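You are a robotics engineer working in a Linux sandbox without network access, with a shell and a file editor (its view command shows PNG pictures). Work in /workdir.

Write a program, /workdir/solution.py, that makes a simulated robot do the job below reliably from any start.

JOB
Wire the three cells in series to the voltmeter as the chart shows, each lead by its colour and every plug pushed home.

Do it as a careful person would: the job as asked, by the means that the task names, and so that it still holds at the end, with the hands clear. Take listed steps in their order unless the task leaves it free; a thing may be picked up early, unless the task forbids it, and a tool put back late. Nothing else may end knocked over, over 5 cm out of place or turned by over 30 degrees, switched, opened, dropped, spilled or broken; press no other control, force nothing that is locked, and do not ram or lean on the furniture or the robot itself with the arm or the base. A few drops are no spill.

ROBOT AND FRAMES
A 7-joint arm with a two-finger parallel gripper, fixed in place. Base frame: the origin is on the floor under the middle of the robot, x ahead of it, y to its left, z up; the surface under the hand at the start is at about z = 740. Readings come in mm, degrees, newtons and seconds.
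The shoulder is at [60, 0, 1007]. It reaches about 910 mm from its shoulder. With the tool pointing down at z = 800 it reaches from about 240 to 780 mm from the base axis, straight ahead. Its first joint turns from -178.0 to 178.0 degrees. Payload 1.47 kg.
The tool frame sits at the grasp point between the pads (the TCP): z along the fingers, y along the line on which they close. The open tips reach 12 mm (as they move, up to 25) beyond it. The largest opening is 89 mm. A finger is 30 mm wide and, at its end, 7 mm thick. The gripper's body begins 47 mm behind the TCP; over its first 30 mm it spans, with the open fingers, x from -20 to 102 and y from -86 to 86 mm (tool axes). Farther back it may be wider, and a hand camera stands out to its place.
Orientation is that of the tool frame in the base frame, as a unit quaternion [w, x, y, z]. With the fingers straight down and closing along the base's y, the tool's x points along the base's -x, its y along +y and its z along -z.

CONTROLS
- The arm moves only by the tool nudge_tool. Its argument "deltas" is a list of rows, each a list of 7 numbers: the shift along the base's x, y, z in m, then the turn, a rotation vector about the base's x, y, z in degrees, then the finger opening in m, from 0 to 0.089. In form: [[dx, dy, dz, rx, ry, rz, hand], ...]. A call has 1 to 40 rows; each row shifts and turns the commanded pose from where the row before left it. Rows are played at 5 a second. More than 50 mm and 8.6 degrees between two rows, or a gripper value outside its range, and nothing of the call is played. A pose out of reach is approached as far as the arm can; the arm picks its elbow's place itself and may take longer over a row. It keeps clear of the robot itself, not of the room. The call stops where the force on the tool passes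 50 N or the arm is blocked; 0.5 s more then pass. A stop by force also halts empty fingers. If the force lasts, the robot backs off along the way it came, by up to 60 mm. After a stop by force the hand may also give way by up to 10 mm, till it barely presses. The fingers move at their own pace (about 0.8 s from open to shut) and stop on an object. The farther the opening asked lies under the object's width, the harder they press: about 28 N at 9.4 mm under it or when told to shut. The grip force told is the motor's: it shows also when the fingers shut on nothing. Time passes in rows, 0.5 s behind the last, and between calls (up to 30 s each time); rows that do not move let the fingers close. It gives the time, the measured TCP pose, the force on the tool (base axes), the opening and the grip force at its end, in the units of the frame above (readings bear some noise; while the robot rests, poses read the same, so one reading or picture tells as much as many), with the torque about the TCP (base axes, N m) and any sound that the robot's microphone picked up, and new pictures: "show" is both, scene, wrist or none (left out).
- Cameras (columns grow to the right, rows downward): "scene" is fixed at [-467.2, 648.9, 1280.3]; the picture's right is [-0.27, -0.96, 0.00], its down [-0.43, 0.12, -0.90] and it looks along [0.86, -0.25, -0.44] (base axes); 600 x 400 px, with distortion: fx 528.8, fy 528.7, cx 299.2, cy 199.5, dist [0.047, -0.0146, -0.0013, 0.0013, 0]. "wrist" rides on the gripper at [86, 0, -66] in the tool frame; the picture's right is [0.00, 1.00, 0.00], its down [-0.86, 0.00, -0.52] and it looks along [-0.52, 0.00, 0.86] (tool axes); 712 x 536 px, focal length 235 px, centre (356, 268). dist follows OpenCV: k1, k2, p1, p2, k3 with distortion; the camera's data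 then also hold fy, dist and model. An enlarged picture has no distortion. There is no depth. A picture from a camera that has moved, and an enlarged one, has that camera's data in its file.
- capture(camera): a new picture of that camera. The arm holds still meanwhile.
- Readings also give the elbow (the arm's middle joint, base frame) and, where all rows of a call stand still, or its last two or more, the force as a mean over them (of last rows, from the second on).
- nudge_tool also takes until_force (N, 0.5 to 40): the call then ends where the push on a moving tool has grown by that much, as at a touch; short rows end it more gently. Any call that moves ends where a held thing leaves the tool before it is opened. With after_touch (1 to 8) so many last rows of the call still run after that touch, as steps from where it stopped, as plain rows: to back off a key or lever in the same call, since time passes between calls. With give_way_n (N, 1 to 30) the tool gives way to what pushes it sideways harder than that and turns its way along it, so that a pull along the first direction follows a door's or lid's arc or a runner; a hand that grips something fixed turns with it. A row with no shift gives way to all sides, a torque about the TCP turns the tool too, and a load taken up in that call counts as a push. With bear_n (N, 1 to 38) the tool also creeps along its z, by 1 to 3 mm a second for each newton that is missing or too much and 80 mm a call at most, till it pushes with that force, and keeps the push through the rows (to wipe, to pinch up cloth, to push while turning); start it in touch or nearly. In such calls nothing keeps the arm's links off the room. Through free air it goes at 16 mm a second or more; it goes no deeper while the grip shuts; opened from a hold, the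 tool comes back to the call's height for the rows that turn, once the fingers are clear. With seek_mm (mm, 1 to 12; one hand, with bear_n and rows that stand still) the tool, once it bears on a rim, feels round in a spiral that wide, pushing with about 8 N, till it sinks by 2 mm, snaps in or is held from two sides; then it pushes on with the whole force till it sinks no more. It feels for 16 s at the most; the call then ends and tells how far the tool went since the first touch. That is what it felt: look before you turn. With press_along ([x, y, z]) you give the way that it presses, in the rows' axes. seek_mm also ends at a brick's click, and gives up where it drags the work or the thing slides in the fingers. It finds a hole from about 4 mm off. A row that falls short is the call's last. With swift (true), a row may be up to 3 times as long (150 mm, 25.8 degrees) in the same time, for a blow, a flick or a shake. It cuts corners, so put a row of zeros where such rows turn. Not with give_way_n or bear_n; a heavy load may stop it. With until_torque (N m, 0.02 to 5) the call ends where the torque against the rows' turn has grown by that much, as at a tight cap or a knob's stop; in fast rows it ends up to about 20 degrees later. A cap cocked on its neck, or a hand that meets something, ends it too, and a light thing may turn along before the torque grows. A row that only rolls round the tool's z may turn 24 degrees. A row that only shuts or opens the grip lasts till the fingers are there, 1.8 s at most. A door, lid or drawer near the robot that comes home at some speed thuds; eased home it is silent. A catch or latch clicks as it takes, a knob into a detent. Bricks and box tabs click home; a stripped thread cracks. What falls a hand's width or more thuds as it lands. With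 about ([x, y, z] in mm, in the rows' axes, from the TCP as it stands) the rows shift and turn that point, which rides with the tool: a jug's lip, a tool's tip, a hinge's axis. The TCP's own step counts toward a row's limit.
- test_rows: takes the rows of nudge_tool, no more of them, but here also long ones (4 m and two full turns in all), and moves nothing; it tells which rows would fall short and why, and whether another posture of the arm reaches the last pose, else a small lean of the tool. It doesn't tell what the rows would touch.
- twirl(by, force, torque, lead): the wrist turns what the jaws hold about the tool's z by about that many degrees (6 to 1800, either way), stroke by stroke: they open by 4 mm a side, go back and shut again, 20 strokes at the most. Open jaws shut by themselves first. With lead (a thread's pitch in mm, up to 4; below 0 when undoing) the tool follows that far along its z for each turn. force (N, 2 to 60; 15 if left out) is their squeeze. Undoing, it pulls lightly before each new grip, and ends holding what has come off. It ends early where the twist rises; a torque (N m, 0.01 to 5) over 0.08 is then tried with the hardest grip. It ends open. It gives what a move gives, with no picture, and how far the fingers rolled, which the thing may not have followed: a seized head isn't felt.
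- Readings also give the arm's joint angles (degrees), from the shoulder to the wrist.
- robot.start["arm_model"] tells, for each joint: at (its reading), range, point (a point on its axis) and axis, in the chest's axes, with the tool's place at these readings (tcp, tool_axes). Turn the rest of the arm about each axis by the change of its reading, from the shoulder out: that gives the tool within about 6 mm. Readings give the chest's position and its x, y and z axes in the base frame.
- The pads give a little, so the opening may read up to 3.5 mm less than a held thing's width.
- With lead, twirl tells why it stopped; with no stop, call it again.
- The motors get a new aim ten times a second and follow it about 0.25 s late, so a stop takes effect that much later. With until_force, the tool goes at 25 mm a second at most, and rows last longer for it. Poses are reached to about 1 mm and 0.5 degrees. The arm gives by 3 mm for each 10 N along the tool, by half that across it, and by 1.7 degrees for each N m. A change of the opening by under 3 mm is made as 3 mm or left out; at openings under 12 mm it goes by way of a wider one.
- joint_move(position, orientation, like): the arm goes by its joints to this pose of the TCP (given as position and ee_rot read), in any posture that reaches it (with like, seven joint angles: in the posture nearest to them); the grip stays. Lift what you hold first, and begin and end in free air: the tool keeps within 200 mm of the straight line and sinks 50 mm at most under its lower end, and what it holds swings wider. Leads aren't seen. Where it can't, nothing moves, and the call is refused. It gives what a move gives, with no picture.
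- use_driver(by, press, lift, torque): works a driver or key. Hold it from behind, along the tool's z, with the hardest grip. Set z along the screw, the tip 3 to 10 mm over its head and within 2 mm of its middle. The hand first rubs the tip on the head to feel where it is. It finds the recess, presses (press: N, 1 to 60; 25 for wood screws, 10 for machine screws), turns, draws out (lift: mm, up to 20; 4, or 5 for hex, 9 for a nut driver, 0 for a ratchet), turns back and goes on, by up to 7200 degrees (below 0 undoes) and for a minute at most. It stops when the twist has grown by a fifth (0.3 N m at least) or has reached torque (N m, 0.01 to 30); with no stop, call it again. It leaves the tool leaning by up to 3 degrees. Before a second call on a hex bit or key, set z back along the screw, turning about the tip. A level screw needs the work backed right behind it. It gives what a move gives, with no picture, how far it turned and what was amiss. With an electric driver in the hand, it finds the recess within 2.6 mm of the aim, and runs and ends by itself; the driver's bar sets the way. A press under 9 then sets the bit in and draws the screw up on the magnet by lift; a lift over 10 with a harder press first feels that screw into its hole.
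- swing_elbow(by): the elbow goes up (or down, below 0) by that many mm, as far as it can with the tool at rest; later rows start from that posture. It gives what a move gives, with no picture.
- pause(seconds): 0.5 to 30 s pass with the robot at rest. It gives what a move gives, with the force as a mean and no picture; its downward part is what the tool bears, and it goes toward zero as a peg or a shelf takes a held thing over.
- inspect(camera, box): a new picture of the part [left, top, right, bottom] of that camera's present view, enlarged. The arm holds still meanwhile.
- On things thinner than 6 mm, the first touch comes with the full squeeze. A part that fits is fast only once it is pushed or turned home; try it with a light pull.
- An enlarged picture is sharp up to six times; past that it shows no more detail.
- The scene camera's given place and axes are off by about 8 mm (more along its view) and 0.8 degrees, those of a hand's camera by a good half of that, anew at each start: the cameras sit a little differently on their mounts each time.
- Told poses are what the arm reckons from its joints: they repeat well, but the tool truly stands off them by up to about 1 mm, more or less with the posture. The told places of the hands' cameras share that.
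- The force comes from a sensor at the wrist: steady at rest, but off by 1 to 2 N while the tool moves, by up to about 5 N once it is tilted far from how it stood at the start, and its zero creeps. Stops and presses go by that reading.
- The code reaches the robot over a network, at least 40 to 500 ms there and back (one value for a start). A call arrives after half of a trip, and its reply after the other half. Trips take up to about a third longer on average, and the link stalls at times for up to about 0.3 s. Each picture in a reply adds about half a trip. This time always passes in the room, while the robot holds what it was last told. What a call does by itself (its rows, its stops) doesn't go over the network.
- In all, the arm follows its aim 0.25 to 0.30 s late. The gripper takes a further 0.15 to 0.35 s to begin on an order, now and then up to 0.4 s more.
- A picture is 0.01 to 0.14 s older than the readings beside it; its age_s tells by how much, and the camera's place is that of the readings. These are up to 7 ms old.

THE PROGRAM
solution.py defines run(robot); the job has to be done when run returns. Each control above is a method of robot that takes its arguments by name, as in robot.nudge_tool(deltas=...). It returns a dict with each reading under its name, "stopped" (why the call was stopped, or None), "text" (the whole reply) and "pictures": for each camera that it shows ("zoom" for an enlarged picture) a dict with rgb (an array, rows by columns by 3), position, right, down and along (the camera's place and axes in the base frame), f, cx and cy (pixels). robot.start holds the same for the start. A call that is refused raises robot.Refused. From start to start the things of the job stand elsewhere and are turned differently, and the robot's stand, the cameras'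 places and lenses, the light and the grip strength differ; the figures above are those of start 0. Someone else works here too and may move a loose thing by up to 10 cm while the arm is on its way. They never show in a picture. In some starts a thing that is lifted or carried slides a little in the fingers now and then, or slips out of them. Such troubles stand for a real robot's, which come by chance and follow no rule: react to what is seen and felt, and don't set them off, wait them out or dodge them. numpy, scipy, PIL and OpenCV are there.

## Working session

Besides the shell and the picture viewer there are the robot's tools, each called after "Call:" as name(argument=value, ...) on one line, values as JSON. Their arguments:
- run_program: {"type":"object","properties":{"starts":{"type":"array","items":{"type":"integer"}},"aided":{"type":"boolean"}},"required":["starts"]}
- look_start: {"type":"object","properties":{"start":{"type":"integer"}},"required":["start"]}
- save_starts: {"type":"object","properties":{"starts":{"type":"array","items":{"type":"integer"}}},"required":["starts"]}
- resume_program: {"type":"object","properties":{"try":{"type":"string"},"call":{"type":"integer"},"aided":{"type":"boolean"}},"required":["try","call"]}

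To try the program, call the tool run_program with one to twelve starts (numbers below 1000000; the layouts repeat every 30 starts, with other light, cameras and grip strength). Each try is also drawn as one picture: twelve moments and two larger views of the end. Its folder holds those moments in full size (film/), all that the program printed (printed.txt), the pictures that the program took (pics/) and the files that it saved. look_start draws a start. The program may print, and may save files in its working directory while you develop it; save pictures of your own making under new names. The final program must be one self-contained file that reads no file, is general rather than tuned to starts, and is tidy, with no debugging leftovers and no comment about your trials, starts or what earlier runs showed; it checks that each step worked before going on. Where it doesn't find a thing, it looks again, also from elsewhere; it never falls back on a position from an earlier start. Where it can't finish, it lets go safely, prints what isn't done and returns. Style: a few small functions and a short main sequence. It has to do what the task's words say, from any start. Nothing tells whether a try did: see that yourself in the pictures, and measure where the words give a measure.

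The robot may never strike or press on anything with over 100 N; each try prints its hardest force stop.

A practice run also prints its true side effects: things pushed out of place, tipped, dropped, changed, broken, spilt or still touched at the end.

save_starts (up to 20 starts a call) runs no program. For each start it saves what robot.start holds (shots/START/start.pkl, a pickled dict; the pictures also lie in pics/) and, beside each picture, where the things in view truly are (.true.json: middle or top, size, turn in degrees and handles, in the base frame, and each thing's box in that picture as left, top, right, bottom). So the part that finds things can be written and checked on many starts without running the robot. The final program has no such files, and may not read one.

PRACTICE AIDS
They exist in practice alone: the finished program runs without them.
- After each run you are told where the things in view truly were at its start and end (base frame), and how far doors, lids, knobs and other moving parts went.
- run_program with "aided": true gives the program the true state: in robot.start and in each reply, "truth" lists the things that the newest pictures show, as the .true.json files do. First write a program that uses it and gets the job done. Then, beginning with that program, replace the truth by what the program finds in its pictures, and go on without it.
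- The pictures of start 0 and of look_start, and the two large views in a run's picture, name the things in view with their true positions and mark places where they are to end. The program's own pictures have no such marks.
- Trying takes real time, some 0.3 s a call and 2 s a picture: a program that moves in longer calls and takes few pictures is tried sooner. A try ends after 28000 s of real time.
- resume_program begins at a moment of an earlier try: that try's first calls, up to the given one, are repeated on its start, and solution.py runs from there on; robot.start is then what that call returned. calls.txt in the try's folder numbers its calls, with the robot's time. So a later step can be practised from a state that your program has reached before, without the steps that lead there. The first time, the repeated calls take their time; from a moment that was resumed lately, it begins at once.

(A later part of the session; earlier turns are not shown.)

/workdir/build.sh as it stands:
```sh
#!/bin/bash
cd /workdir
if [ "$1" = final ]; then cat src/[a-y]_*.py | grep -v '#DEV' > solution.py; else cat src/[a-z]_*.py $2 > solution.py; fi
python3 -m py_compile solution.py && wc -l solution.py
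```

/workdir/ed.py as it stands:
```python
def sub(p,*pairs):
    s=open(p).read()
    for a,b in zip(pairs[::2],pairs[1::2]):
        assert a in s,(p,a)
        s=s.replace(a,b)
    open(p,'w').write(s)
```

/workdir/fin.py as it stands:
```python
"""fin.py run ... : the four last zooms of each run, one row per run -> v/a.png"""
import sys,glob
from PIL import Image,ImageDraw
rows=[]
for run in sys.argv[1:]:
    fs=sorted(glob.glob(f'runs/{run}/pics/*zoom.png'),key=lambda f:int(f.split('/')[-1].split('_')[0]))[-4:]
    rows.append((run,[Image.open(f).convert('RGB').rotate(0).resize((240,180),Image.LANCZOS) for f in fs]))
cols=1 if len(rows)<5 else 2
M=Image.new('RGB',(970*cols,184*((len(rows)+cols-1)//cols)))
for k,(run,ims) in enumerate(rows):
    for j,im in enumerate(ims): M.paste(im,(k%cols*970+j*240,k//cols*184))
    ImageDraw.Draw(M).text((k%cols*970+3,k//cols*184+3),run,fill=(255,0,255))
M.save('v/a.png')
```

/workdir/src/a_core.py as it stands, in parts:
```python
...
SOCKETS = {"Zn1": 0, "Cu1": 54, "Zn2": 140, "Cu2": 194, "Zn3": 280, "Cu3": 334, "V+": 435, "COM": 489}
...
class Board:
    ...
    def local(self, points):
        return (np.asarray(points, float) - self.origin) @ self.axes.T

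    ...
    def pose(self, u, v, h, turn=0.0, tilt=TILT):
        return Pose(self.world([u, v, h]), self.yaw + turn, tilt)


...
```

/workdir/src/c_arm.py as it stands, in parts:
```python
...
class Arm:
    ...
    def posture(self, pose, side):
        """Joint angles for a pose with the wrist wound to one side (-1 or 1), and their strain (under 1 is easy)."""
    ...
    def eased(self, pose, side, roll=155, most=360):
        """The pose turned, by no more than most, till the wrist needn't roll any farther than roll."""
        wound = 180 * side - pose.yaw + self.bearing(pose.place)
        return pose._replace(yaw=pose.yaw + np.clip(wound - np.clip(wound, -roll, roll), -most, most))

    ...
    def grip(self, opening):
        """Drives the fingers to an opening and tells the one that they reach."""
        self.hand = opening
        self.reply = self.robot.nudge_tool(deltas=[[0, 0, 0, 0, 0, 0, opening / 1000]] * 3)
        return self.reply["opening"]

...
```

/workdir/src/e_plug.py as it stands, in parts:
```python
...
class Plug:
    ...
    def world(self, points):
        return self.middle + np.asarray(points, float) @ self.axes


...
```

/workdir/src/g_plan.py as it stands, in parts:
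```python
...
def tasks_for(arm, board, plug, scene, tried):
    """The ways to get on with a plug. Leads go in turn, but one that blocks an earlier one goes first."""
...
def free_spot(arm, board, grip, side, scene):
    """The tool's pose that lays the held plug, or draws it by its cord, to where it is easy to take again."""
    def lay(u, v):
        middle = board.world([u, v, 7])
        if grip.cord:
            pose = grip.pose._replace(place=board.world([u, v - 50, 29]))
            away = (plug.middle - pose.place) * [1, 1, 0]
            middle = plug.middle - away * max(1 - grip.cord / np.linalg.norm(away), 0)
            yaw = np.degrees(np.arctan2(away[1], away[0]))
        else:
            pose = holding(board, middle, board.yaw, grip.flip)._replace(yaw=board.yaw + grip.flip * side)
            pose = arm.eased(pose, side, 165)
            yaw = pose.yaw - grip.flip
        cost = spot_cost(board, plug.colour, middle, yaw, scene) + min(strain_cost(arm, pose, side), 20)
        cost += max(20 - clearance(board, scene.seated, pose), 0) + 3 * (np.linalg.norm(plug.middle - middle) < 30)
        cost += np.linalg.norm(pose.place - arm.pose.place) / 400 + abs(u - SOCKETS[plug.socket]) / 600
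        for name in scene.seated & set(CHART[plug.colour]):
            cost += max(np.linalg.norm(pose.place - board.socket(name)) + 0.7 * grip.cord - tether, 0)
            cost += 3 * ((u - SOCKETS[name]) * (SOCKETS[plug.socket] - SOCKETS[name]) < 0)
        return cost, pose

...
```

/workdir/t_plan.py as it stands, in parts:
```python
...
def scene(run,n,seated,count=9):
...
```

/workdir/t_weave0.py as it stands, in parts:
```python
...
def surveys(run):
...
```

Call:
run_program(starts=[368,398,342,343,344,345,346,348,350,351,352,353])

```text
start 368: the program ran to its end; ended at 843 s after 304 calls; force stops 0; side effects: none; picture: runs/050_start368/film.png
truly, at the start (base frame, mm): yellow test lead middle [510.0, 69.0, 743.0]; yellow banana plug middle [479.0, 165.0, 747.0], turned -18.0 degrees; yellow banana plug middle [593.0, 127.0, 747.0], turned -18.0 degrees; blue test lead middle [192.0, 334.0, 743.0]; blue banana plug middle [230.0, 427.0, 747.0], turned -58.0 degrees; blue banana plug middle [293.0, 325.0, 747.0], turned -58.0 degrees; red test lead middle [275.0, 312.0, 743.0]; red banana plug middle [340.0, 388.0, 747.0], turned -77.0 degrees; red banana plug middle [367.0, 271.0, 747.0], turned -77.0 degrees; black test lead middle [492.0, 229.0, 743.0]; black banana plug middle [281.0, 490.0, 747.0], turned -41.0 degrees; black banana plug middle [780.0, 59.0, 747.0], turned -41.0 degrees
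truly, at the end (base frame, mm): yellow test lead middle [320.0, 378.0, 764.0]; yellow banana plug middle [345.0, 462.0, 786.0], turned -45.0 degrees; yellow banana plug middle [405.0, 401.0, 786.0], turned -45.0 degrees; blue test lead middle [416.0, 281.0, 764.0]; blue banana plug middle [444.0, 363.0, 786.0], turned -45.0 degrees; blue banana plug middle [504.0, 302.0, 786.0], turned -45.0 degrees; red test lead middle [524.0, 176.0, 762.0]; red banana plug middle [543.0, 264.0, 786.0], turned -45.0 degrees; red banana plug middle [614.0, 192.0, 786.0], turned -45.0 degrees; black test lead middle [450.0, 249.0, 752.0]; black banana plug middle [306.0, 500.0, 786.0], turned -45.0 degrees; black banana plug middle [652.0, 154.0, 786.0], turned -45.0 degrees; wiring chart middle [656.0, 476.0, 873.0], turned -44.0 degrees
rounds 13 0.1 -0.3 0.0 0.1 -0.1 -0.3 0.3 0.0
All eight plugs are home.

start 398: the program ran to its end; ended at 887 s after 304 calls; force stops 0; side effects: none; picture: runs/050_start398/film.png
truly, at the start (base frame, mm): yellow test lead middle [510.0, 69.0, 743.0]; yellow banana plug middle [479.0, 165.0, 747.0], turned -18.0 degrees; yellow banana plug middle [593.0, 127.0, 747.0], turned -18.0 degrees; blue test lead middle [192.0, 334.0, 743.0]; blue banana plug middle [230.0, 427.0, 747.0], turned -58.0 degrees; blue banana plug middle [293.0, 325.0, 747.0], turned -58.0 degrees; red test lead middle [275.0, 312.0, 743.0]; red banana plug middle [340.0, 388.0, 747.0], turned -77.0 degrees; red banana plug middle [367.0, 271.0, 747.0], turned -77.0 degrees; black test lead middle [492.0, 229.0, 743.0]; black banana plug middle [281.0, 490.0, 747.0], turned -41.0 degrees; wiring chart middle [656.0, 476.0, 873.0], turned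 -44.0 degrees
truly, at the end (base frame, mm): yellow test lead middle [320.0, 378.0, 764.0]; yellow banana plug middle [345.0, 462.0, 786.0], turned -45.0 degrees; yellow banana plug middle [405.0, 401.0, 786.0], turned -45.0 degrees; blue test lead middle [417.0, 280.0, 763.0]; blue banana plug middle [444.0, 363.0, 786.0], turned -45.0 degrees; blue banana plug middle [505.0, 302.0, 786.0], turned -45.0 degrees; red test lead middle [524.0, 176.0, 762.0]; red banana plug middle [543.0, 264.0, 786.0], turned -45.0 degrees; red banana plug middle [614.0, 193.0, 786.0], turned -45.0 degrees; black test lead middle [450.0, 248.0, 752.0]; black banana plug middle [306.0, 500.0, 786.0], turned -45.0 degrees; black banana plug middle [652.0, 154.0, 786.0], turned -44.0 degrees; wiring chart middle [656.0, 476.0, 873.0], turned -44.0 degrees
rounds 13 0.0 -0.2 0.2 0.2 0.0 -0.2 0.0 0.0
All eight plugs are home.

start 342: the program ran to its end; ended at 676 s after 257 calls; force stops 0; side effects: none; picture: runs/050_start342/film.png
truly, at the start (base frame, mm): yellow test lead middle [476.0, 115.0, 743.0]; yellow banana plug middle [510.0, 210.0, 747.0], turned -56.0 degrees; yellow banana plug middle [576.0, 110.0, 747.0], turned -56.0 degrees; blue test lead middle [232.0, 461.0, 743.0]; blue banana plug middle [293.0, 541.0, 747.0], turned -74.0 degrees; blue banana plug middle [326.0, 425.0, 747.0], turned -74.0 degrees; red test lead middle [498.0, 213.0, 743.0]; red banana plug middle [515.0, 312.0, 747.0], turned -46.0 degrees; red banana plug middle [598.0, 226.0, 747.0], turned -46.0 degrees; black test lead middle [311.0, 257.0, 742.0]; black banana plug middle [216.0, 600.0, 747.0], turned -52.0 degrees; black banana plug middle [619.0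, 77.0, 747.0], turned -52.0 degrees
truly, at the end (base frame, mm): yellow test lead middle [356.0, 414.0, 763.0]; yellow banana plug middle [380.0, 497.0, 786.0], turned -45.0 degrees; yellow banana plug middle [441.0, 437.0, 786.0], turned -45.0 degrees; blue test lead middle [454.0, 315.0, 763.0]; blue banana plug middle [479.0, 398.0, 786.0], turned -45.0 degrees; blue banana plug middle [540.0, 338.0, 786.0], turned -45.0 degrees; red test lead middle [558.0, 211.0, 764.0]; red banana plug middle [578.0, 299.0, 786.0], turned -45.0 degrees; red banana plug middle [649.0, 228.0, 786.0], turned -45.0 degrees; black test lead middle [367.0, 224.0, 751.0]; black banana plug middle [342.0, 536.0, 786.0], turned -45.0 degrees; black banana plug middle [688.0, 190.0, 786.0], turned -68.0 degrees
rounds 9 0.1 0.0 -0.2 -0.1 -0.1 0.0 0.1 -0.0
All eight plugs are home.

start 343: the program ran to its end; ended at 724 s after 280 calls; force stops 0; side effects: none; picture: runs/050_start343/film.png
truly, at the start (base frame, mm): yellow test lead middle [458.0, 121.0, 743.0]; yellow banana plug middle [481.0, 215.0, 747.0], turned -54.0 degrees; yellow banana plug middle [564.0, 126.0, 747.0], turned -54.0 degrees; blue test lead middle [191.0, 447.0, 743.0]; blue banana plug middle [199.0, 547.0, 747.0], turned -41.0 degrees; blue banana plug middle [290.0, 469.0, 747.0], turned -41.0 degrees; red test lead middle [332.0, 263.0, 743.0]; red banana plug middle [299.0, 361.0, 747.0], turned -14.0 degrees; red banana plug middle [401.0, 322.0, 747.0], turned -8.0 degrees; black test lead middle [268.0, 254.0, 742.0]; black banana plug middle [158.0, 604.0, 747.0], turned -47.0 degrees; black banana plug middle [597.0, 113.0, 747.0], turned -54.0 degrees
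truly, at the end (base frame, mm): yellow test lead middle [285.0, 414.0, 762.0]; yellow banana plug middle [309.0, 497.0, 786.0], turned -45.0 degrees; yellow banana plug middle [370.0, 437.0, 786.0], turned -45.0 degrees; blue test lead middle [385.0, 313.0, 763.0]; blue banana plug middle [408.0, 398.0, 786.0], turned -45.0 degrees; blue banana plug middle [469.0, 338.0, 786.0], turned -45.0 degrees; red test lead middle [489.0, 208.0, 765.0]; red banana plug middle [507.0, 299.0, 786.0], turned -45.0 degrees; red banana plug middle [579.0, 228.0, 786.0], turned -45.0 degrees; black test lead middle [296.0, 230.0, 747.0]; black banana plug middle [271.0, 536.0, 786.0], turned -45.0 degrees; black banana plug middle [617.0, 190.0, 786.0], turned -45.0 degrees
rounds 9 0.1 -0.1 0.0 0.0 0.1 -0.1 0.0 0.0
All eight plugs are home.

start 344: the program ran to its end; ended at 967 s after 347 calls; force stops 0; side effects: none; picture: runs/050_start344/film.png
truly, at the start (base frame, mm): yellow test lead middle [472.0, 275.0, 744.0]; yellow banana plug middle [453.0, 374.0, 747.0], turned -26.0 degrees; yellow banana plug middle [561.0, 321.0, 747.0], turned -26.0 degrees; blue test lead middle [237.0, 457.0, 743.0]; blue banana plug middle [261.0, 555.0, 747.0], turned -50.0 degrees; blue banana plug middle [338.0, 463.0, 747.0], turned -50.0 degrees; red test lead middle [429.0, 360.0, 743.0]; red banana plug middle [442.0, 460.0, 747.0], turned -44.0 degrees; red banana plug middle [528.0, 376.0, 747.0], turned -44.0 degrees; black test lead middle [421.0, 369.0, 744.0]; black banana plug middle [339.0, 714.0, 747.0], turned -48.0 degrees; black banana plug middle [782.0, 225.0, 747.0], turned -48.0 degrees
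truly, at the end (base frame, mm): yellow test lead middle [355.0, 485.0, 763.0]; yellow banana plug middle [380.0, 568.0, 786.0], turned -45.0 degrees; yellow banana plug middle [441.0, 507.0, 786.0], turned -45.0 degrees; blue test lead middle [457.0, 383.0, 762.0]; blue banana plug middle [479.0, 469.0, 786.0], turned -45.0 degrees; blue banana plug middle [540.0, 408.0, 786.0], turned -45.0 degrees; red test lead middle [558.0, 282.0, 763.0]; red banana plug middle [578.0, 370.0, 786.0], turned -45.0 degrees; red banana plug middle [649.0, 299.0, 786.0], turned -45.0 degrees; black test lead middle [355.0, 302.0, 746.0]; black banana plug middle [342.0, 606.0, 786.0], turned -45.0 degrees; black banana plug middle [688.0, 260.0, 786.0], turned -45.0 degrees
rounds 14 0.0 -0.2 -0.2 0.0 0.0 0.0 0.0 0.0
All eight plugs are home.

start 345: the program ran to its end; ended at 914 s after 304 calls; force stops 0; side effects: none; picture: runs/050_start345/film.png
truly, at the start (base frame, mm): yellow test lead middle [532.0, 130.0, 743.0]; yellow banana plug middle [606.0, 199.0, 747.0], turned -84.0 degrees; yellow banana plug middle [619.0, 79.0, 747.0], turned -84.0 degrees; blue test lead middle [282.0, 325.0, 746.0]; blue banana plug middle [327.0, 417.0, 747.0], turned -61.0 degrees; blue banana plug middle [379.0, 310.0, 747.0], turned -61.0 degrees; red test lead middle [504.0, 282.0, 743.0]; red banana plug middle [481.0, 380.0, 747.0], turned -23.0 degrees; red banana plug middle [592.0, 332.0, 747.0], turned -23.0 degrees; black test lead middle [413.0, 188.0, 742.0]; black banana plug middle [281.0, 519.0, 747.0], turned -46.0 degrees; black banana plug middle [737.0, 43.0, 747.0], turned -46.0 degrees
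truly, at the end (base frame, mm): yellow test lead middle [426.0, 412.0, 764.0]; yellow banana plug middle [451.0, 497.0, 786.0], turned -45.0 degrees; yellow banana plug middle [512.0, 437.0, 786.0], turned -45.0 degrees; blue test lead middle [524.0, 315.0, 763.0]; blue banana plug middle [550.0, 398.0, 786.0], turned -45.0 degrees; blue banana plug middle [611.0, 338.0, 786.0], turned -45.0 degrees; red test lead middle [629.0, 211.0, 763.0]; red banana plug middle [649.0, 299.0, 786.0], turned -45.0 degrees; red banana plug middle [720.0, 228.0, 786.0], turned -45.0 degrees; black test lead middle [441.0, 222.0, 747.0]; black banana plug middle [412.0, 536.0, 786.0], turned -45.0 degrees; black banana plug middle [758.0, 190.0, 786.0], turned -45.0 degrees
rounds 9 0.0 0.0 0.2 0.2 0.0 0.0 0.2 0.0
All eight plugs are home.

start 346: the program ran to its end; ended at 730 s after 285 calls; force stops 0; side effects: none; picture: runs/050_start346/film.png
truly, at the start (base frame, mm): yellow test lead middle [481.0, 191.0, 746.0]; yellow banana plug middle [540.0, 275.0, 747.0], turned -70.0 degrees; yellow banana plug middle [574.0, 163.0, 747.0], turned -68.0 degrees; blue test lead middle [269.0, 452.0, 744.0]; blue banana plug middle [234.0, 545.0, 747.0], turned -17.0 degrees; blue banana plug middle [350.0, 514.0, 747.0], turned -17.0 degrees; red test lead middle [391.0, 322.0, 745.0]; red banana plug middle [353.0, 415.0, 747.0], turned -15.0 degrees; red banana plug middle [469.0, 384.0, 747.0], turned -14.0 degrees; black test lead middle [382.0, 343.0, 742.0]; black banana plug middle [290.0, 687.0, 747.0], turned -53.0 degrees; black banana plug middle [686.0, 159.0, 747.0], turned -53.0 degrees
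truly, at the end (base frame, mm): yellow test lead middle [358.0, 483.0, 762.0]; yellow banana plug middle [380.0, 568.0, 786.0], turned -45.0 degrees; yellow banana plug middle [441.0, 507.0, 786.0], turned -45.0 degrees; blue test lead middle [455.0, 384.0, 764.0]; blue banana plug middle [479.0, 469.0, 786.0], turned -45.0 degrees; blue banana plug middle [540.0, 408.0, 786.0], turned -45.0 degrees; red test lead middle [559.0, 279.0, 766.0]; red banana plug middle [578.0, 370.0, 786.0], turned -45.0 degrees; red banana plug middle [649.0, 299.0, 786.0], turned -45.0 degrees; black test lead middle [388.0, 325.0, 751.0]; black banana plug middle [342.0, 606.0, 786.0], turned -45.0 degrees; black banana plug middle [688.0, 260.0, 786.0], turned -45.0 degrees
rounds 10 -0.2 -0.2 0.0 0.0 0.0 0.0 0.0 -0.2
All eight plugs are home.

start 348: the program ran to its end; ended at 696 s after 256 calls; force stops 0; side effects: none; picture: runs/050_start348/film.png
truly, at the start (base frame, mm): yellow test lead middle [399.0, 234.0, 745.0]; yellow banana plug middle [410.0, 336.0, 747.0], turned -41.0 degrees; yellow banana plug middle [496.0, 254.0, 747.0], turned -41.0 degrees; blue test lead middle [279.0, 428.0, 744.0]; blue banana plug middle [274.0, 511.0, 747.0], turned -48.0 degrees; blue banana plug middle [396.0, 456.0, 747.0], turned -52.0 degrees; red test lead middle [327.0, 380.0, 743.0]; red banana plug middle [310.0, 481.0, 747.0], turned -23.0 degrees; red banana plug middle [416.0, 425.0, 747.0], turned -27.0 degrees; black test lead middle [236.0, 343.0, 742.0]; black banana plug middle [44.0, 643.0, 747.0], turned -35.0 degrees; black banana plug middle [583.0, 262.0, 747.0], turned -35.0 degrees
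truly, at the end (base frame, mm): yellow test lead middle [251.0, 518.0, 763.0]; yellow banana plug middle [274.0, 604.0, 786.0], turned -45.0 degrees; yellow banana plug middle [335.0, 543.0, 786.0], turned -45.0 degrees; blue test lead middle [347.0, 420.0, 765.0]; blue banana plug middle [373.0, 505.0, 786.0], turned -45.0 degrees; blue banana plug middle [434.0, 444.0, 786.0], turned -45.0 degrees; red test lead middle [453.0, 317.0, 763.0]; red banana plug middle [472.0, 405.0, 786.0], turned -45.0 degrees; red banana plug middle [543.0, 334.0, 786.0], turned -45.0 degrees; black test lead middle [262.0, 333.0, 747.0]; black banana plug middle [236.0, 642.0, 786.0], turned -45.0 degrees; black banana plug middle [582.0, 296.0, 786.0], turned -45.0 degrees
rounds 9 -0.1 -0.3 0.0 0.1 0.1 -0.1 0.0 -0.1
All eight plugs are home.

start 350: the program ran to its end; ended at 880 s after 288 calls; force stops 0; side effects: none; picture: runs/050_start350/film.png
truly, at the start (base frame, mm): yellow test lead middle [461.0, 204.0, 744.0]; yellow banana plug middle [482.0, 302.0, 747.0], turned -49.0 degrees; yellow banana plug middle [561.0, 212.0, 747.0], turned -49.0 degrees; blue test lead middle [269.0, 509.0, 743.0]; blue banana plug middle [281.0, 609.0, 747.0], turned -43.0 degrees; blue banana plug middle [368.0, 527.0, 747.0], turned -43.0 degrees; red test lead middle [358.0, 377.0, 743.0]; red banana plug middle [368.0, 477.0, 747.0], turned -43.0 degrees; red banana plug middle [457.0, 396.0, 747.0], turned -43.0 degrees; black test lead middle [392.0, 301.0, 743.0]; black banana plug middle [226.0, 617.0, 747.0], turned -40.0 degrees; black banana plug middle [731.0, 191.0, 747.0], turned -40.0 degrees
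truly, at the end (base frame, mm): yellow test lead middle [321.0, 518.0, 763.0]; yellow banana plug middle [345.0, 604.0, 786.0], turned -45.0 degrees; yellow banana plug middle [405.0, 543.0, 786.0], turned -45.0 degrees; blue test lead middle [418.0, 419.0, 766.0]; blue banana plug middle [444.0, 505.0, 786.0], turned -45.0 degrees; blue banana plug middle [504.0, 444.0, 786.0], turned -45.0 degrees; red test lead middle [523.0, 317.0, 763.0]; red banana plug middle [543.0, 406.0, 786.0], turned -45.0 degrees; red banana plug middle [614.0, 334.0, 786.0], turned -45.0 degrees; black test lead middle [418.0, 372.0, 751.0]; black banana plug middle [306.0, 642.0, 786.0], turned -45.0 degrees; black banana plug middle [652.0, 296.0, 786.0], turned -45.0 degrees; wiring chart middle [680.0, 583.0, 873.0], turned -44.0 degrees
rounds 10 0.3 0.0 -0.2 -0.2 0.1 0.1 -0.1 -0.1
All eight plugs are home.

start 351: the program ran to its end; ended at 766 s after 274 calls; force stops 0; side effects: none; picture: runs/050_start351/film.png
truly, at the start (base frame, mm): yellow test lead middle [490.0, 229.0, 743.0]; yellow banana plug middle [487.0, 329.0, 747.0], turned -34.0 degrees; yellow banana plug middle [586.0, 261.0, 747.0], turned -34.0 degrees; blue test lead middle [303.0, 503.0, 743.0]; blue banana plug middle [321.0, 598.0, 747.0], turned -44.0 degrees; blue banana plug middle [407.0, 514.0, 747.0], turned -44.0 degrees; red test lead middle [334.0, 353.0, 743.0]; red banana plug middle [347.0, 453.0, 747.0], turned -43.0 degrees; red banana plug middle [434.0, 371.0, 747.0], turned -43.0 degrees; black test lead middle [251.0, 397.0, 742.0]; black banana plug middle [190.0, 747.0, 747.0], turned -58.0 degrees; black banana plug middle [539.0, 187.0, 747.0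], turned -58.0 degrees
truly, at the end (base frame, mm): yellow test lead middle [285.0, 554.0, 763.0]; yellow banana plug middle [309.0, 639.0, 786.0], turned -45.0 degrees; yellow banana plug middle [370.0, 578.0, 786.0], turned -45.0 degrees; blue test lead middle [379.0, 460.0, 765.0]; blue banana plug middle [408.0, 540.0, 786.0], turned -45.0 degrees; blue banana plug middle [469.0, 479.0, 786.0], turned -45.0 degrees; red test lead middle [488.0, 350.0, 767.0]; red banana plug middle [507.0, 441.0, 786.0], turned -45.0 degrees; red banana plug middle [579.0, 369.0, 786.0], turned -45.0 degrees; black test lead middle [297.0, 391.0, 750.0]; black banana plug middle [271.0, 677.0, 786.0], turned -45.0 degrees; black banana plug middle [617.0, 331.0, 786.0], turned -45.0 degrees; wiring chart middle [648.0, 673.0, 873.0], turned -45.0 degrees
rounds 10 0.0 -0.2 0.0 0.0 0.0 0.0 0.0 0.0
All eight plugs are home.

start 352: the program ran to its end; ended at 778 s after 266 calls; force stops 0; side effects: none; picture: runs/050_start352/film.png
truly, at the start (base frame, mm): yellow test lead middle [396.0, 143.0, 744.0]; yellow banana plug middle [396.0, 244.0, 747.0], turned -36.0 degrees; yellow banana plug middle [493.0, 173.0, 747.0], turned -37.0 degrees; blue test lead middle [182.0, 286.0, 743.0]; blue banana plug middle [224.0, 376.0, 747.0], turned -62.0 degrees; blue banana plug middle [282.0, 272.0, 747.0], turned -61.0 degrees; red test lead middle [313.0, 289.0, 745.0]; red banana plug middle [300.0, 385.0, 747.0], turned -31.0 degrees; red banana plug middle [402.0, 324.0, 747.0], turned -31.0 degrees; black test lead middle [337.0, 290.0, 742.0]; black banana plug middle [227.0, 628.0, 747.0], turned -50.0 degrees; black banana plug middle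 [650.0, 122.0, 747.0], turned -50.0 degrees
truly, at the end (base frame, mm): yellow test lead middle [321.0, 379.0, 762.0]; yellow banana plug middle [345.0, 462.0, 786.0], turned -45.0 degrees; yellow banana plug middle [405.0, 401.0, 786.0], turned -45.0 degrees; blue test lead middle [419.0, 279.0, 764.0]; blue banana plug middle [444.0, 363.0, 786.0], turned -45.0 degrees; blue banana plug middle [505.0, 302.0, 786.0], turned -45.0 degrees; red test lead middle [529.0, 174.0, 768.0]; red banana plug middle [543.0, 264.0, 786.0], turned -45.0 degrees; red banana plug middle [614.0, 193.0, 786.0], turned -45.0 degrees; black test lead middle [363.0, 253.0, 751.0]; black banana plug middle [306.0, 500.0, 786.0], turned -45.0 degrees; black banana plug middle [652.0, 154.0, 786.0], turned -45.0 degrees
rounds 9 0.0 -0.2 0.0 0.0 0.0 -0.2 0.0 -0.2
All eight plugs are home.

start 353: the program ran to its end; ended at 832 s after 313 calls; force stops 0; side effects: none; picture: runs/050_start353/film.png
truly, at the start (base frame, mm): yellow test lead middle [355.0, 192.0, 743.0]; yellow banana plug middle [365.0, 292.0, 747.0], turned -43.0 degrees; yellow banana plug middle [454.0, 211.0, 747.0], turned -43.0 degrees; blue test lead middle [196.0, 447.0, 743.0]; blue banana plug middle [224.0, 544.0, 747.0], turned -53.0 degrees; blue banana plug middle [297.0, 448.0, 747.0], turned -53.0 degrees; red test lead middle [345.0, 298.0, 743.0]; red banana plug middle [399.0, 379.0, 747.0], turned -71.0 degrees; red banana plug middle [442.0, 276.0, 747.0], turned -67.0 degrees; black test lead middle [360.0, 258.0, 742.0]; black banana plug middle [180.0, 565.0, 747.0], turned -37.0 degrees; black banana plug middle [710.0, 172.0, 747.0], turned -37.0 degrees
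truly, at the end (base frame, mm): yellow test lead middle [287.0, 412.0, 762.0]; yellow banana plug middle [309.0, 497.0, 786.0], turned -45.0 degrees; yellow banana plug middle [370.0, 437.0, 786.0], turned -45.0 degrees; blue test lead middle [385.0, 313.0, 764.0]; blue banana plug middle [408.0, 399.0, 786.0], turned -45.0 degrees; blue banana plug middle [469.0, 338.0, 786.0], turned -45.0 degrees; red test lead middle [489.0, 208.0, 766.0]; red banana plug middle [507.0, 299.0, 786.0], turned -45.0 degrees; red banana plug middle [579.0, 228.0, 786.0], turned -45.0 degrees; black test lead middle [343.0, 256.0, 751.0]; black banana plug middle [271.0, 536.0, 786.0], turned -45.0 degrees; black banana plug middle [617.0, 190.0, 786.0], turned -45.0 degrees; wiring chart middle [624.0, 511.0, 873.0], turned -45.0 degrees
rounds 11 0.0 -0.2 0.0 0.0 -0.2 -0.2 0.0 -0.2
All eight plugs are home.
```

```bash
cd /workdir && python3 fin.py 050_start342 049_start329 049_start330 049_start340 && for r in 368 398 344; do echo == $r; grep -E "TASK|LAY|AMISS|stopped|SHORT|HEARD.*thud" runs/050_start$r/log.txt | cut -c1-130; done; grep -l AMISS runs/050*/log.txt; tail -22 runs/050_start342/log.txt | cut -c1-200
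```

```text
== 368
 26    37s TASK black [ -9. -36.]  side -1 -> Zn1 seat cost -5.91 grip 0.02
 43    74s   move  stopped in row 10: the force on the tool changed by as much as was asked; the commanded po left [19.7 19.2  1.1
 51    95s TASK yellow [ 360. -125.]  side 1 -> Cu1 lay cost -5.35 grip 0.36
 61   163s LAY [-225.  -107.    30.5] 0.00
 71   194s TASK red [105. -66.]  side -1 -> Cu3 seat cost 0.23 grip 0.00
 90   273s   move  stopped in row 11: the force on the tool changed by as much as was asked; the commanded po left [17.9 18.7  0.8
 98   293s TASK red [444. -82.]  side 1 -> V+ seat cost 0.36 grip 0.28
116   328s   move  stopped in row 11: the force on the tool changed by as much as was asked; the commanded po left [18.9 19.4  0.8
124   348s TASK blue [105. -92.]  side 1 -> Zn3 seat cost 0.87 grip 0.70
128   357s TASK blue [105. -92.] cord side -1 -> Zn3 lay cost 1.15 grip 0.43
135   377s LAY [ -20. -140.   29.] -11.77
145   409s TASK blue [ -24. -105.]  side -1 -> Cu2 seat cost 1.35 grip 0.86
164   486s   move  stopped in row 10: the force on the tool changed by as much as was asked; the commanded po left [18.8 19.  -0. 
172   506s TASK blue [285. -75.]  side 1 -> Zn3 seat cost 0.10 grip 0.04
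189   542s   move  stopped in row 9: the force on the tool changed by as much as was asked; the commanded pos left [18.8 19.9  2.1
197   563s TASK yellow [-223.  -88.]  side -1 -> Cu1 seat cost 0.64 grip 0.55
215   640s   move  stopped in row 9: the force on the tool changed by as much as was asked; the commanded pos left [3.8 6.3 0.8] F
216   642s   move  stopped in row 8: the force on the tool changed by as much as was asked; the commanded pos left [18.8 18.9 -0.3
219   649s   move  stopped in row 9: the force on the tool changed by as much as was asked; the commanded pos left [17.8 17.9 -0.7
227   669s TASK yellow [156. -96.]  side -1 -> Zn2 seat cost 1.35 grip 0.86
231   677s TASK yellow [156. -96.] cord side -1 -> Zn2 lay cost 0.24 grip 0.16
238   692s LAY [  80. -140.   29.] -29.45
248   720s TASK yellow [107. -90.]  side -1 -> Zn2 seat cost 0.96 grip 0.59
265   755s   move  stopped in row 10: the force on the tool changed by as much as was asked; the commanded po left [18.5 18.2  1.5
273   775s TASK black [649.  13.]  side 1 -> COM seat cost 0.15 grip 0.08
290   818s   move  stopped in row 11: the force on the tool changed by as much as was asked; the commanded po left [19.7 19.9  0.7
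== 398
 26    39s TASK black [-12. -35.]  side -1 -> Zn1 seat cost -5.93 grip 0.01
 43    80s   move  stopped in row 11: the force on the tool changed by as much as was asked; the commanded po left [19.6 18.4  2.1
 51   102s TASK yellow [ 358. -125.]  side 1 -> Cu1 lay cost -5.43 grip 0.27
 61   171s LAY [-225.  -107.    30.5] 0.00
 71   203s TASK red [102. -65.]  side -1 -> Cu3 seat cost 0.24 grip 0.01
 90   284s   move  stopped in row 11: the force on the tool changed by as much as was asked; the commanded po left [18.3 18.   1.1
 98   307s TASK red [439. -81.]  side 1 -> V+ seat cost 0.25 grip 0.17
116   345s   move  stopped in row 11: the force on the tool changed by as much as was asked; the commanded po left [19.4 19.2 -0.3
124   366s TASK blue [103. -96.]  side 1 -> Zn3 seat cost 1.18 grip 0.98
128   375s TASK blue [103. -96.] cord side -1 -> Zn3 lay cost 1.06 grip 0.37
135   397s LAY [ -20. -140.   29.] -4.01
145   430s TASK blue [ -30. -107.]  side -1 -> Cu2 seat cost 0.84 grip 0.36
164   510s   move  stopped in row 10: the force on the tool changed by as much as was asked; the commanded po left [19.3 18.4  0. 
172   531s TASK blue [282. -75.]  side 1 -> Zn3 seat cost 0.07 grip 0.01
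188   566s   move  stopped in row 9: the force on the tool changed by as much as was asked; the commanded pos left [2.8 2.4 1.1] F
189   569s   move  stopped in row 9: the force on the tool changed by as much as was asked; the commanded pos left [19.2 19.5 -0.4
192   575s   move  stopped in row 9: the force on the tool changed by as much as was asked; the commanded pos left [18.6 18.6 -0.4
200   598s TASK yellow [-227.  -91.]  side -1 -> Cu1 seat cost 0.58 grip 0.48
219   680s   move  stopped in row 11: the force on the tool changed by as much as was asked; the commanded po left [15.8 17.6  2. 
227   702s TASK yellow [156. -88.]  side -1 -> Zn2 seat cost 1.39 grip 1.01
231   711s TASK yellow [156. -88.] cord side -1 -> Zn2 lay cost 0.19 grip 0.16
238   727s LAY [  80. -140.   29.] -26.91
248   756s TASK yellow [104. -93.]  side -1 -> Zn2 seat cost 1.11 grip 0.69
265   792s   move  stopped in row 10: the force on the tool changed by as much as was asked; the commanded po left [16.9 18.3  1.8
273   814s TASK black [646.  14.]  side 1 -> COM seat cost 0.08 grip 0.01
290   860s   move  stopped in row 11: the force on the tool changed by as much as was asked; the commanded po left [20.1 18.7  0.6
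== 344
 26    32s TASK yellow [243. -96.]  side 1 -> Cu1 lay cost -5.94 grip 0.01
 36    96s LAY [ 555.  -107.    30.5] 0.00
 46   127s TASK red [174. -42.]  side -1 -> Cu3 seat cost 0.13 grip 0.00
 65   206s   move  stopped in row 10: the force on the tool changed by as much as was asked; the commanded po left [18.2 19.7 -0.2
 73   226s TASK red [439. -85.]  side 1 -> V+ seat cost 0.24 grip 0.21
 90   260s   move  stopped in row 10: the force on the tool changed by as much as was asked; the commanded po left [18.5 18.7  1.1
 98   280s TASK blue [  99. -115.]  side -1 -> Zn3 seat cost 0.60 grip 0.35
111   344s LAY [ 280.  -107.    30.5] 9.58
113   350s   move  stopped in row 9: the force on the tool changed by as much as was asked; the commanded pos left [ 0.8 -0.6 -0.9
121   372s TASK blue [277. -91.]  side 1 -> Zn3 seat cost 0.35 grip 0.05
138   436s   move  stopped in row 10: the force on the tool changed by as much as was asked; the commanded po left [1.4 1.4 1.4] F
139   438s   move  stopped in row 7: the force on the tool changed by as much as was asked; the commanded pos left [21.5 21.1  0.5
142   444s   move  stopped in row 10: the force on the tool changed by as much as was asked; the commanded po left [18.8 18.7  0.1
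150   464s TASK blue [185. -94.]  side -1 -> Cu2 seat cost 0.63 grip 0.05
167   498s   move  stopped in row 10: the force on the tool changed by as much as was asked; the commanded po left [19.5 18.6  0.3
175   518s TASK yellow [554. -91.]  side 1 -> Cu1 seat cost 0.06 grip 0.02
194   598s   move  stopped in row 10: the force on the tool changed by as much as was asked; the commanded po left [18.1 19.2 -1.1
202   618s TASK yellow [148. -91.]  side -1 -> Zn2 seat cost 0.25 grip 0.11
219   650s   move  stopped in row 9: the force on the tool changed by as much as was asked; the commanded pos left [19.  19.6  1.3
227   670s TASK black [-62.  52.] cord side -1 -> Zn1 lay cost 5.52 grip 0.52
233   686s LAY [ -20. -140.   29.] -10.57
243   714s TASK black [-32. -39.]  side -1 -> Zn1 seat cost 0.06 grip 0.02
260   749s   move  stopped in row 10: the force on the tool changed by as much as was asked; the commanded po left [19.2 21.1  2.3
268   768s TASK black [566.  19.] cord side -1 -> COM lay cost 7.19 grip 2.19
274   782s LAY [ -60. -240.   29.] -46.11
284   820s TASK black [ 269. -119.] cord side -1 -> COM lay cost 5.82 grip 0.81
290   833s LAY [ 500. -240.   29.] -77.13
300   870s TASK black [ 437. -128.] cord side 1 -> COM lay cost 5.17 grip 0.16
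306   884s LAY [ 520. -190.   29.] 20.42
316   911s TASK black [ 497. -144.]  side 1 -> COM seat cost 0.13 grip 0.01
333   942s   move  stopped in row 10: the force on the tool changed by as much as was asked; the commanded po left [18.8 19.3  0.2
230   628s hover 0.89 roll 0 [-2.4  1.2  0. ] -1.48  clutter 0.00
233   635s grip 14.00 [0.2, -0.3, 0.3] [ 0.1 -0.  -0.2]
233   635s bring side 1
237   641s held black edge -1.9 pin 3.1 fill 61 fit 0.85 p -1.1 reach 0.0 y 0.2 z -0.1 true None None o 14.00 J [ 20  27  -9 104   2  54 145]
240   646s hole COM 0.56 -0.30 0.80
241   648s aim [-0.1  6.2  0.6]
242   650s poke [ 0.  -9.5  0.2] [-1.8 -5.7  1.8]
243   653s   HEARD ['heard: snap']
243   653s   move  stopped in row 10: the force on the tool changed by as much as was asked; the commanded po left [20.3 19.9  1. ] F [-0.5, -0.6, -0.5] J [ 16  36  -2  98  15  35 138] o 14.00 
243   653s push 22 [489.8 -28.1  68.6] [ 0.1 -0.8 -0.5] True
246   667s   swing like [ 63   5   0 101   0  74  17] got [ 53   5  10 101  -1  74  18] 
248   668s GAP Cu1 -1.00 27.90
248   668s GAP Zn1 -1.25 27.40
249   670s   swing like [ 46   1   0 107   0  73   1] got [ 44   1   3 106   0  73   2] 
251   671s GAP Cu2 -1.00 28.30
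251   671s GAP Zn2 -1.00 28.30
252   672s   swing like [ 30   4   0 103   0  73 -15] got [ 34   4  -4 103   0  74 -15] 
254   674s GAP Cu3 -0.50 28.90
254   674s GAP Zn3 -0.50 28.90
255   675s   swing like [ 15  16   0  87   0  77 -30] got [ 15  16  -1  87   0  77 -31] 
257   676s GAP V+ 0.00 29.90
257   676s GAP COM 0.00 29.90
```

View /workdir/v/a.png

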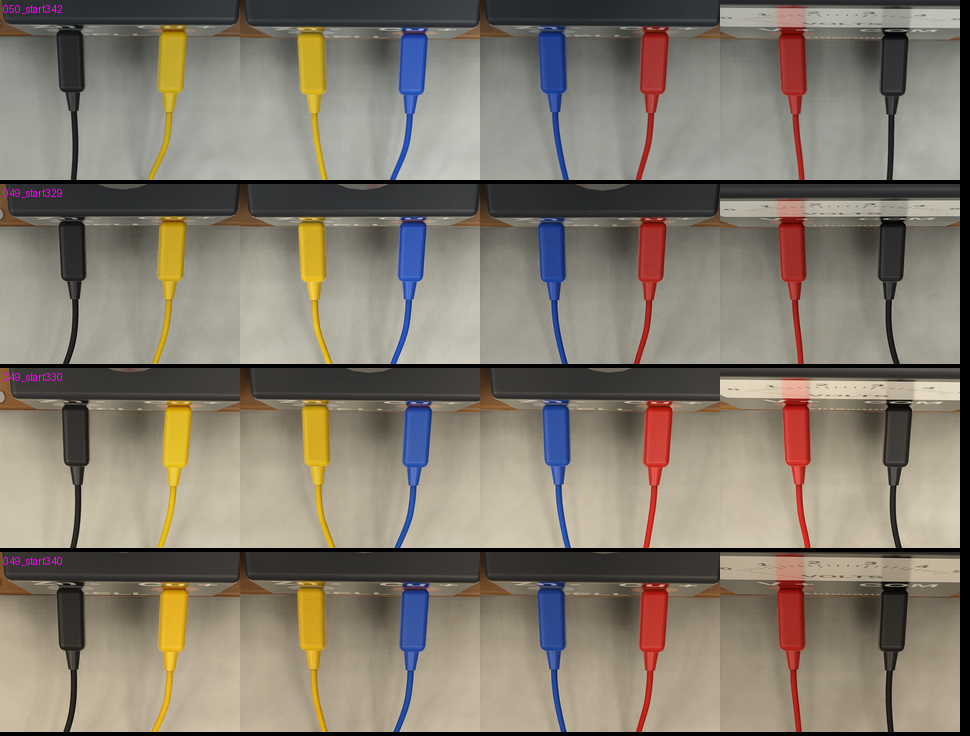

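```bash
cd /workdir && cat > t_fs.py <<'E'
from t_plan import *
run='050_start344'
for n in [g[0][0] for g in surveys(run) if 260<g[0][0]<300]:
    a,b,sc=scene(run,n,set(SOCKETS)-{'COM'})
    T=sorted([x for p in sc.loose for x in tasks_for(a,b,p,sc,[])],key=lambda t:t.cost)
    for x in T[:3]:
        g=x.grip; a.pose=g.pose; s=free_spot(a,b,g,x.side,sc)
        print(' ',round(x.cost,1),'side',x.side,'cord',g.cord,'flip',g.flip,b.local(g.pose.place).round(),round(g.pose.yaw-b.yaw),'->',b.local(s.place).round(),round(s.yaw-b.yaw),[round(a.posture(g.pose._replace(place=b.world([u,-190,29])),x.side)[1],1) for u in (0,300,500,600)])
E
python3 t_fs.py; python3 - <<'E'
from ed import sub
sub('src/g_plan.py','''            pose = grip.pose._replace(place=board.world([u, v - 50, 29]))
''','''            pose = arm.eased(grip.pose._replace(place=board.world([u, v - 50, 29])), side, 165)
''')
E
echo; python3 t_fs.py; sed -n '/^268/,/^316/p' runs/050_start344/log.txt | cut -c1-170 | grep -v "swing like"
```

```text
265 0 []
268 510 [('bla', 566, 20, -31, 0.73)]
  7.2 side -1 cord 355.5 flip 0 [ 280. -174.   28.] -46 -> [ -60. -240.   29.] -46 [np.float64(0.1), np.float64(0.1), np.float64(0.1), np.float64(0.5)]
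  7.3 side -1 cord 347.5 flip 0 [ 286. -168.   28.] -43 -> [-160. -240.   29.] -43 [np.float64(0.1), np.float64(0.1), np.float64(0.3), np.float64(0.6)]
  7.4 side -1 cord 379.5 flip 0 [ 263. -190.   28.] -46 -> [-160. -240.   29.] -46 [np.float64(0.1), np.float64(0.1), np.float64(0.1), np.float64(0.5)]
281 0 [('bla', 268, -119, -63, 0.64), ('bla', 268, -119, -62, 0.64), ('bla', 268, -119, -63, 0.64)]
284 509 [('bla', 269, -118, -59, 0.68), ('bla', 269, -118, -59, 0.68)]
  5.8 side -1 cord 147.5 flip 0 [ 130. -170.   28.] -77 -> [ 500. -240.   29.] -77 [np.float64(0.1), np.float64(0.1), np.float64(0.1), np.float64(0.0)]
  5.9 side -1 cord 155.5 flip 0 [ 122. -171.   28.] -80 -> [ 520. -240.   29.] -80 [np.float64(0.1), np.float64(0.1), np.float64(0.1), np.float64(0.1)]
  6.0 side -1 cord 171.5 flip 0 [ 107. -174.   28.] -77 -> [ 540. -240.   29.] -77 [np.float64(0.1), np.float64(0.1), np.float64(0.1), np.float64(0.0)]
297 510 [('bla', 437, -127, 38, 0.71), ('bla', 437, -128, 38, 0.71)]
300 0 []
  5.2 side 1 cord 51.5 flip 0 [ 464. -173.   28.] 20 -> [ 520. -190.   29.] 20 [np.float64(1.0), np.float64(0.1), np.float64(0.1), np.float64(0.1)]
  5.3 side 1 cord 67.5 flip 0 [ 467. -189.   28.] 8 -> [ 480. -240.   29.] 8 [np.float64(1.4), np.float64(0.0), np.float64(0.1), np.float64(0.1)]
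  5.4 side 1 cord 83.5 flip 0 [ 467. -205.   28.] 2 -> [ 520. -240.   29.] 2 [np.float64(1.7), np.float64(0.3), np.float64(0.1), np.float64(0.1)]

265 0 []
268 510 [('bla', 566, 20, -31, 0.73)]
  7.2 side -1 cord 355.5 flip 0 [ 280. -174.   28.] -46 -> [ -60. -240.   29.] -46 [np.float64(0.1), np.float64(0.1), np.float64(0.1), np.float64(0.5)]
  7.3 side -1 cord 347.5 flip 0 [ 286. -168.   28.] -43 -> [-160. -240.   29.] -43 [np.float64(0.1), np.float64(0.1), np.float64(0.3), np.float64(0.6)]
  7.4 side -1 cord 379.5 flip 0 [ 263. -190.   28.] -46 -> [-160. -240.   29.] -46 [np.float64(0.1), np.float64(0.1), np.float64(0.1), np.float64(0.5)]
281 0 [('bla', 268, -119, -63, 0.64), ('bla', 268, -119, -62, 0.64), ('bla', 268, -119, -63, 0.64)]
284 509 [('bla', 269, -118, -59, 0.68), ('bla', 269, -118, -59, 0.68)]
  5.8 side -1 cord 147.5 flip 0 [ 130. -170.   28.] -77 -> [ 500. -240.   29.] -77 [np.float64(0.1), np.float64(0.1), np.float64(0.1), np.float64(0.0)]
  5.9 side -1 cord 155.5 flip 0 [ 122. -171.   28.] -80 -> [ 520. -240.   29.] -80 [np.float64(0.1), np.float64(0.1), np.float64(0.1), np.float64(0.1)]
  6.0 side -1 cord 171.5 flip 0 [ 107. -174.   28.] -77 -> [ 540. -240.   29.] -77 [np.float64(0.1), np.float64(0.1), np.float64(0.1), np.float64(0.0)]
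297 510 [('bla', 437, -127, 38, 0.71), ('bla', 437, -128, 38, 0.71)]
300 0 []
  5.2 side 1 cord 51.5 flip 0 [ 464. -173.   28.] 20 -> [ 520. -190.   29.] 20 [np.float64(1.0), np.float64(0.1), np.float64(0.1), np.float64(0.1)]
  5.3 side 1 cord 67.5 flip 0 [ 467. -189.   28.] 8 -> [ 480. -240.   29.] 8 [np.float64(1.4), np.float64(0.0), np.float64(0.1), np.float64(0.1)]
  5.4 side 1 cord 83.5 flip 0 [ 467. -205.   28.] 2 -> [ 520. -240.   29.] 2 [np.float64(1.7), np.float64(0.3), np.float64(0.1), np.float64(0.1)]
268   768s SURVEY 2 1 bla(566,19,-31) 0.73
268   768s opts COM:k-7.2 COM:s-inf COM:f-inf
268   768s TASK black [566.  19.] cord side -1 -> COM lay cost 7.19 grip 2.19
273   781s grip 0.70 [-0.4, -0.4, -0.9] [ 0.9 -0.3  0.4]
273   781s bring side -1
274   782s LAY [ -60. -240.   29.] -46.11
284   820s SURVEY 2 4 bla(269,-119,-59) 0.68
284   820s opts COM:k-5.8 COM:s-9.5 COM:f-inf
284   820s TASK black [ 269. -119.] cord side -1 -> COM lay cost 5.82 grip 0.81
289   831s grip 1.30 [-0.3, -0.7, -0.6] [ 0.6 -1.1 -0.3]
289   831s bring side -1
290   833s LAY [ 500. -240.   29.] -77.13
300   870s SURVEY 2 1 bla(437,-128,38) 0.71
300   870s opts COM:k+5.2 COM:s+8.2 COM:f-inf
300   870s TASK black [ 437. -128.] cord side 1 -> COM lay cost 5.17 grip 0.16
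305   883s grip 2.60 [-0.2, -0.7, -0.7] [ 0.1 -0.5 -0.4]
305   883s bring side 1
306   884s LAY [ 520. -190.   29.] 20.42
316   911s SURVEY 2 1 bla(497,-144,25) 0.71
```

```bash
cd /workdir && python3 - <<'E'
from ed import sub
sub('src/g_plan.py','''            pose = arm.eased(grip.pose._replace(place=board.world([u, v - 50, 29])), side, 165)
''','''            pose = grip.pose._replace(place=board.world([u, v - 50, 29]))
''')
E
./build.sh final && cp solution.py old/final_051.py && rm -rf old/src_051 && cp -r src old/src_051 && diff old/final_049.py solution.py; grep -nE "dev|DEV|open\(|pickle|truth" solution.py; awk 'length>120' solution.py | wc -l; python3 -m pyflakes solution.py 2>&1 | head
```

```text
1223 solution.py
456c456,457
<     best = refine([rough + ahead * heading(rough[2]) + [0, 0, flip] for ahead in range(-12, 13) for flip in (0, 180)])
---
>     near = [rough + ahead * heading(rough[2]) + [0, 0, turn] for ahead in range(-12, 13, 2) for turn in (-6, 0, 6)]
>     best = min((refine([x + [0, 0, flip] for x in near]) for flip in (0, 180)), key=lambda fit: fit.fun)
668a670,676
> def picking(board, seated, plug, flip, tilt):
>     """The pose that takes a lying plug. A flipped one is only moved, so it is taken short where room is scarce."""
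>     pose = holding(board, plug.middle, plug.yaw, flip, tilt)
>     short = np.clip(8 - clearance(board, seated, pose), 0, 7) if flip else 0
>     return shifted(pose, -short * heading(pose.yaw))
> 
> 
706c714
<     pose = holding(board, plug.middle, plug.yaw, flip, TILT + np.clip(pitch / 2, -10, 4))
---
>     pose = picking(board, seated, plug, flip, TILT + np.clip(pitch / 2, -10, 4))
914c922
<         pose = holding(board, seen.middle, seen.yaw, grip.flip, grip.pose.tilt)
---
>         pose = picking(board, seated, seen, grip.flip, grip.pose.tilt)
1027a1036,1041
> def cord_behind(view, shade, middle, frame):
>     """Whether the cord of a held plug runs toward the camera; if not, the plug is the wrong way round."""
>     places = np.stack(np.meshgrid(np.arange(-35, TAIL, 0.5), np.arange(-6, 6, 0.25)), -1)
>     return cv2.blur(view.sample(shade, middle + places @ frame[:2]), (1, 9)).max(0).mean() > 0.8
> 
> 
1029c1043
<     """The tip in the tool frame and the pitch of the held plug, which stands out by reach; None if it isn't there."""
---
>     """The tip in the tool frame and the pitch of the held plug, which stands out by reach; None if it is amiss."""
1033a1048
>     shade = colour_map(rgb, colour)
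1036c1051
<     filled = np.cumsum(view.sample(colour_map(rgb, colour), origin + grid @ across_view) - 0.5, 0)
---
>     filled = np.cumsum(view.sample(shade, origin + grid @ across_view) - 0.5, 0)
1037a1053,1054
>     if filled[row].mean() <= 8 or not cord_behind(view, shade, tcp + HELD @ frame, frame):
>         return None
1046c1063
<     return ((tip + [0, aside, (top - 1.3) / up]) @ LEVEL, pitch) if filled[row].mean() > 8 else None
---
>     return (tip + [0, aside, (top - 1.3) / up]) @ LEVEL, pitch
0
python3.13: No module named pyflakes
```

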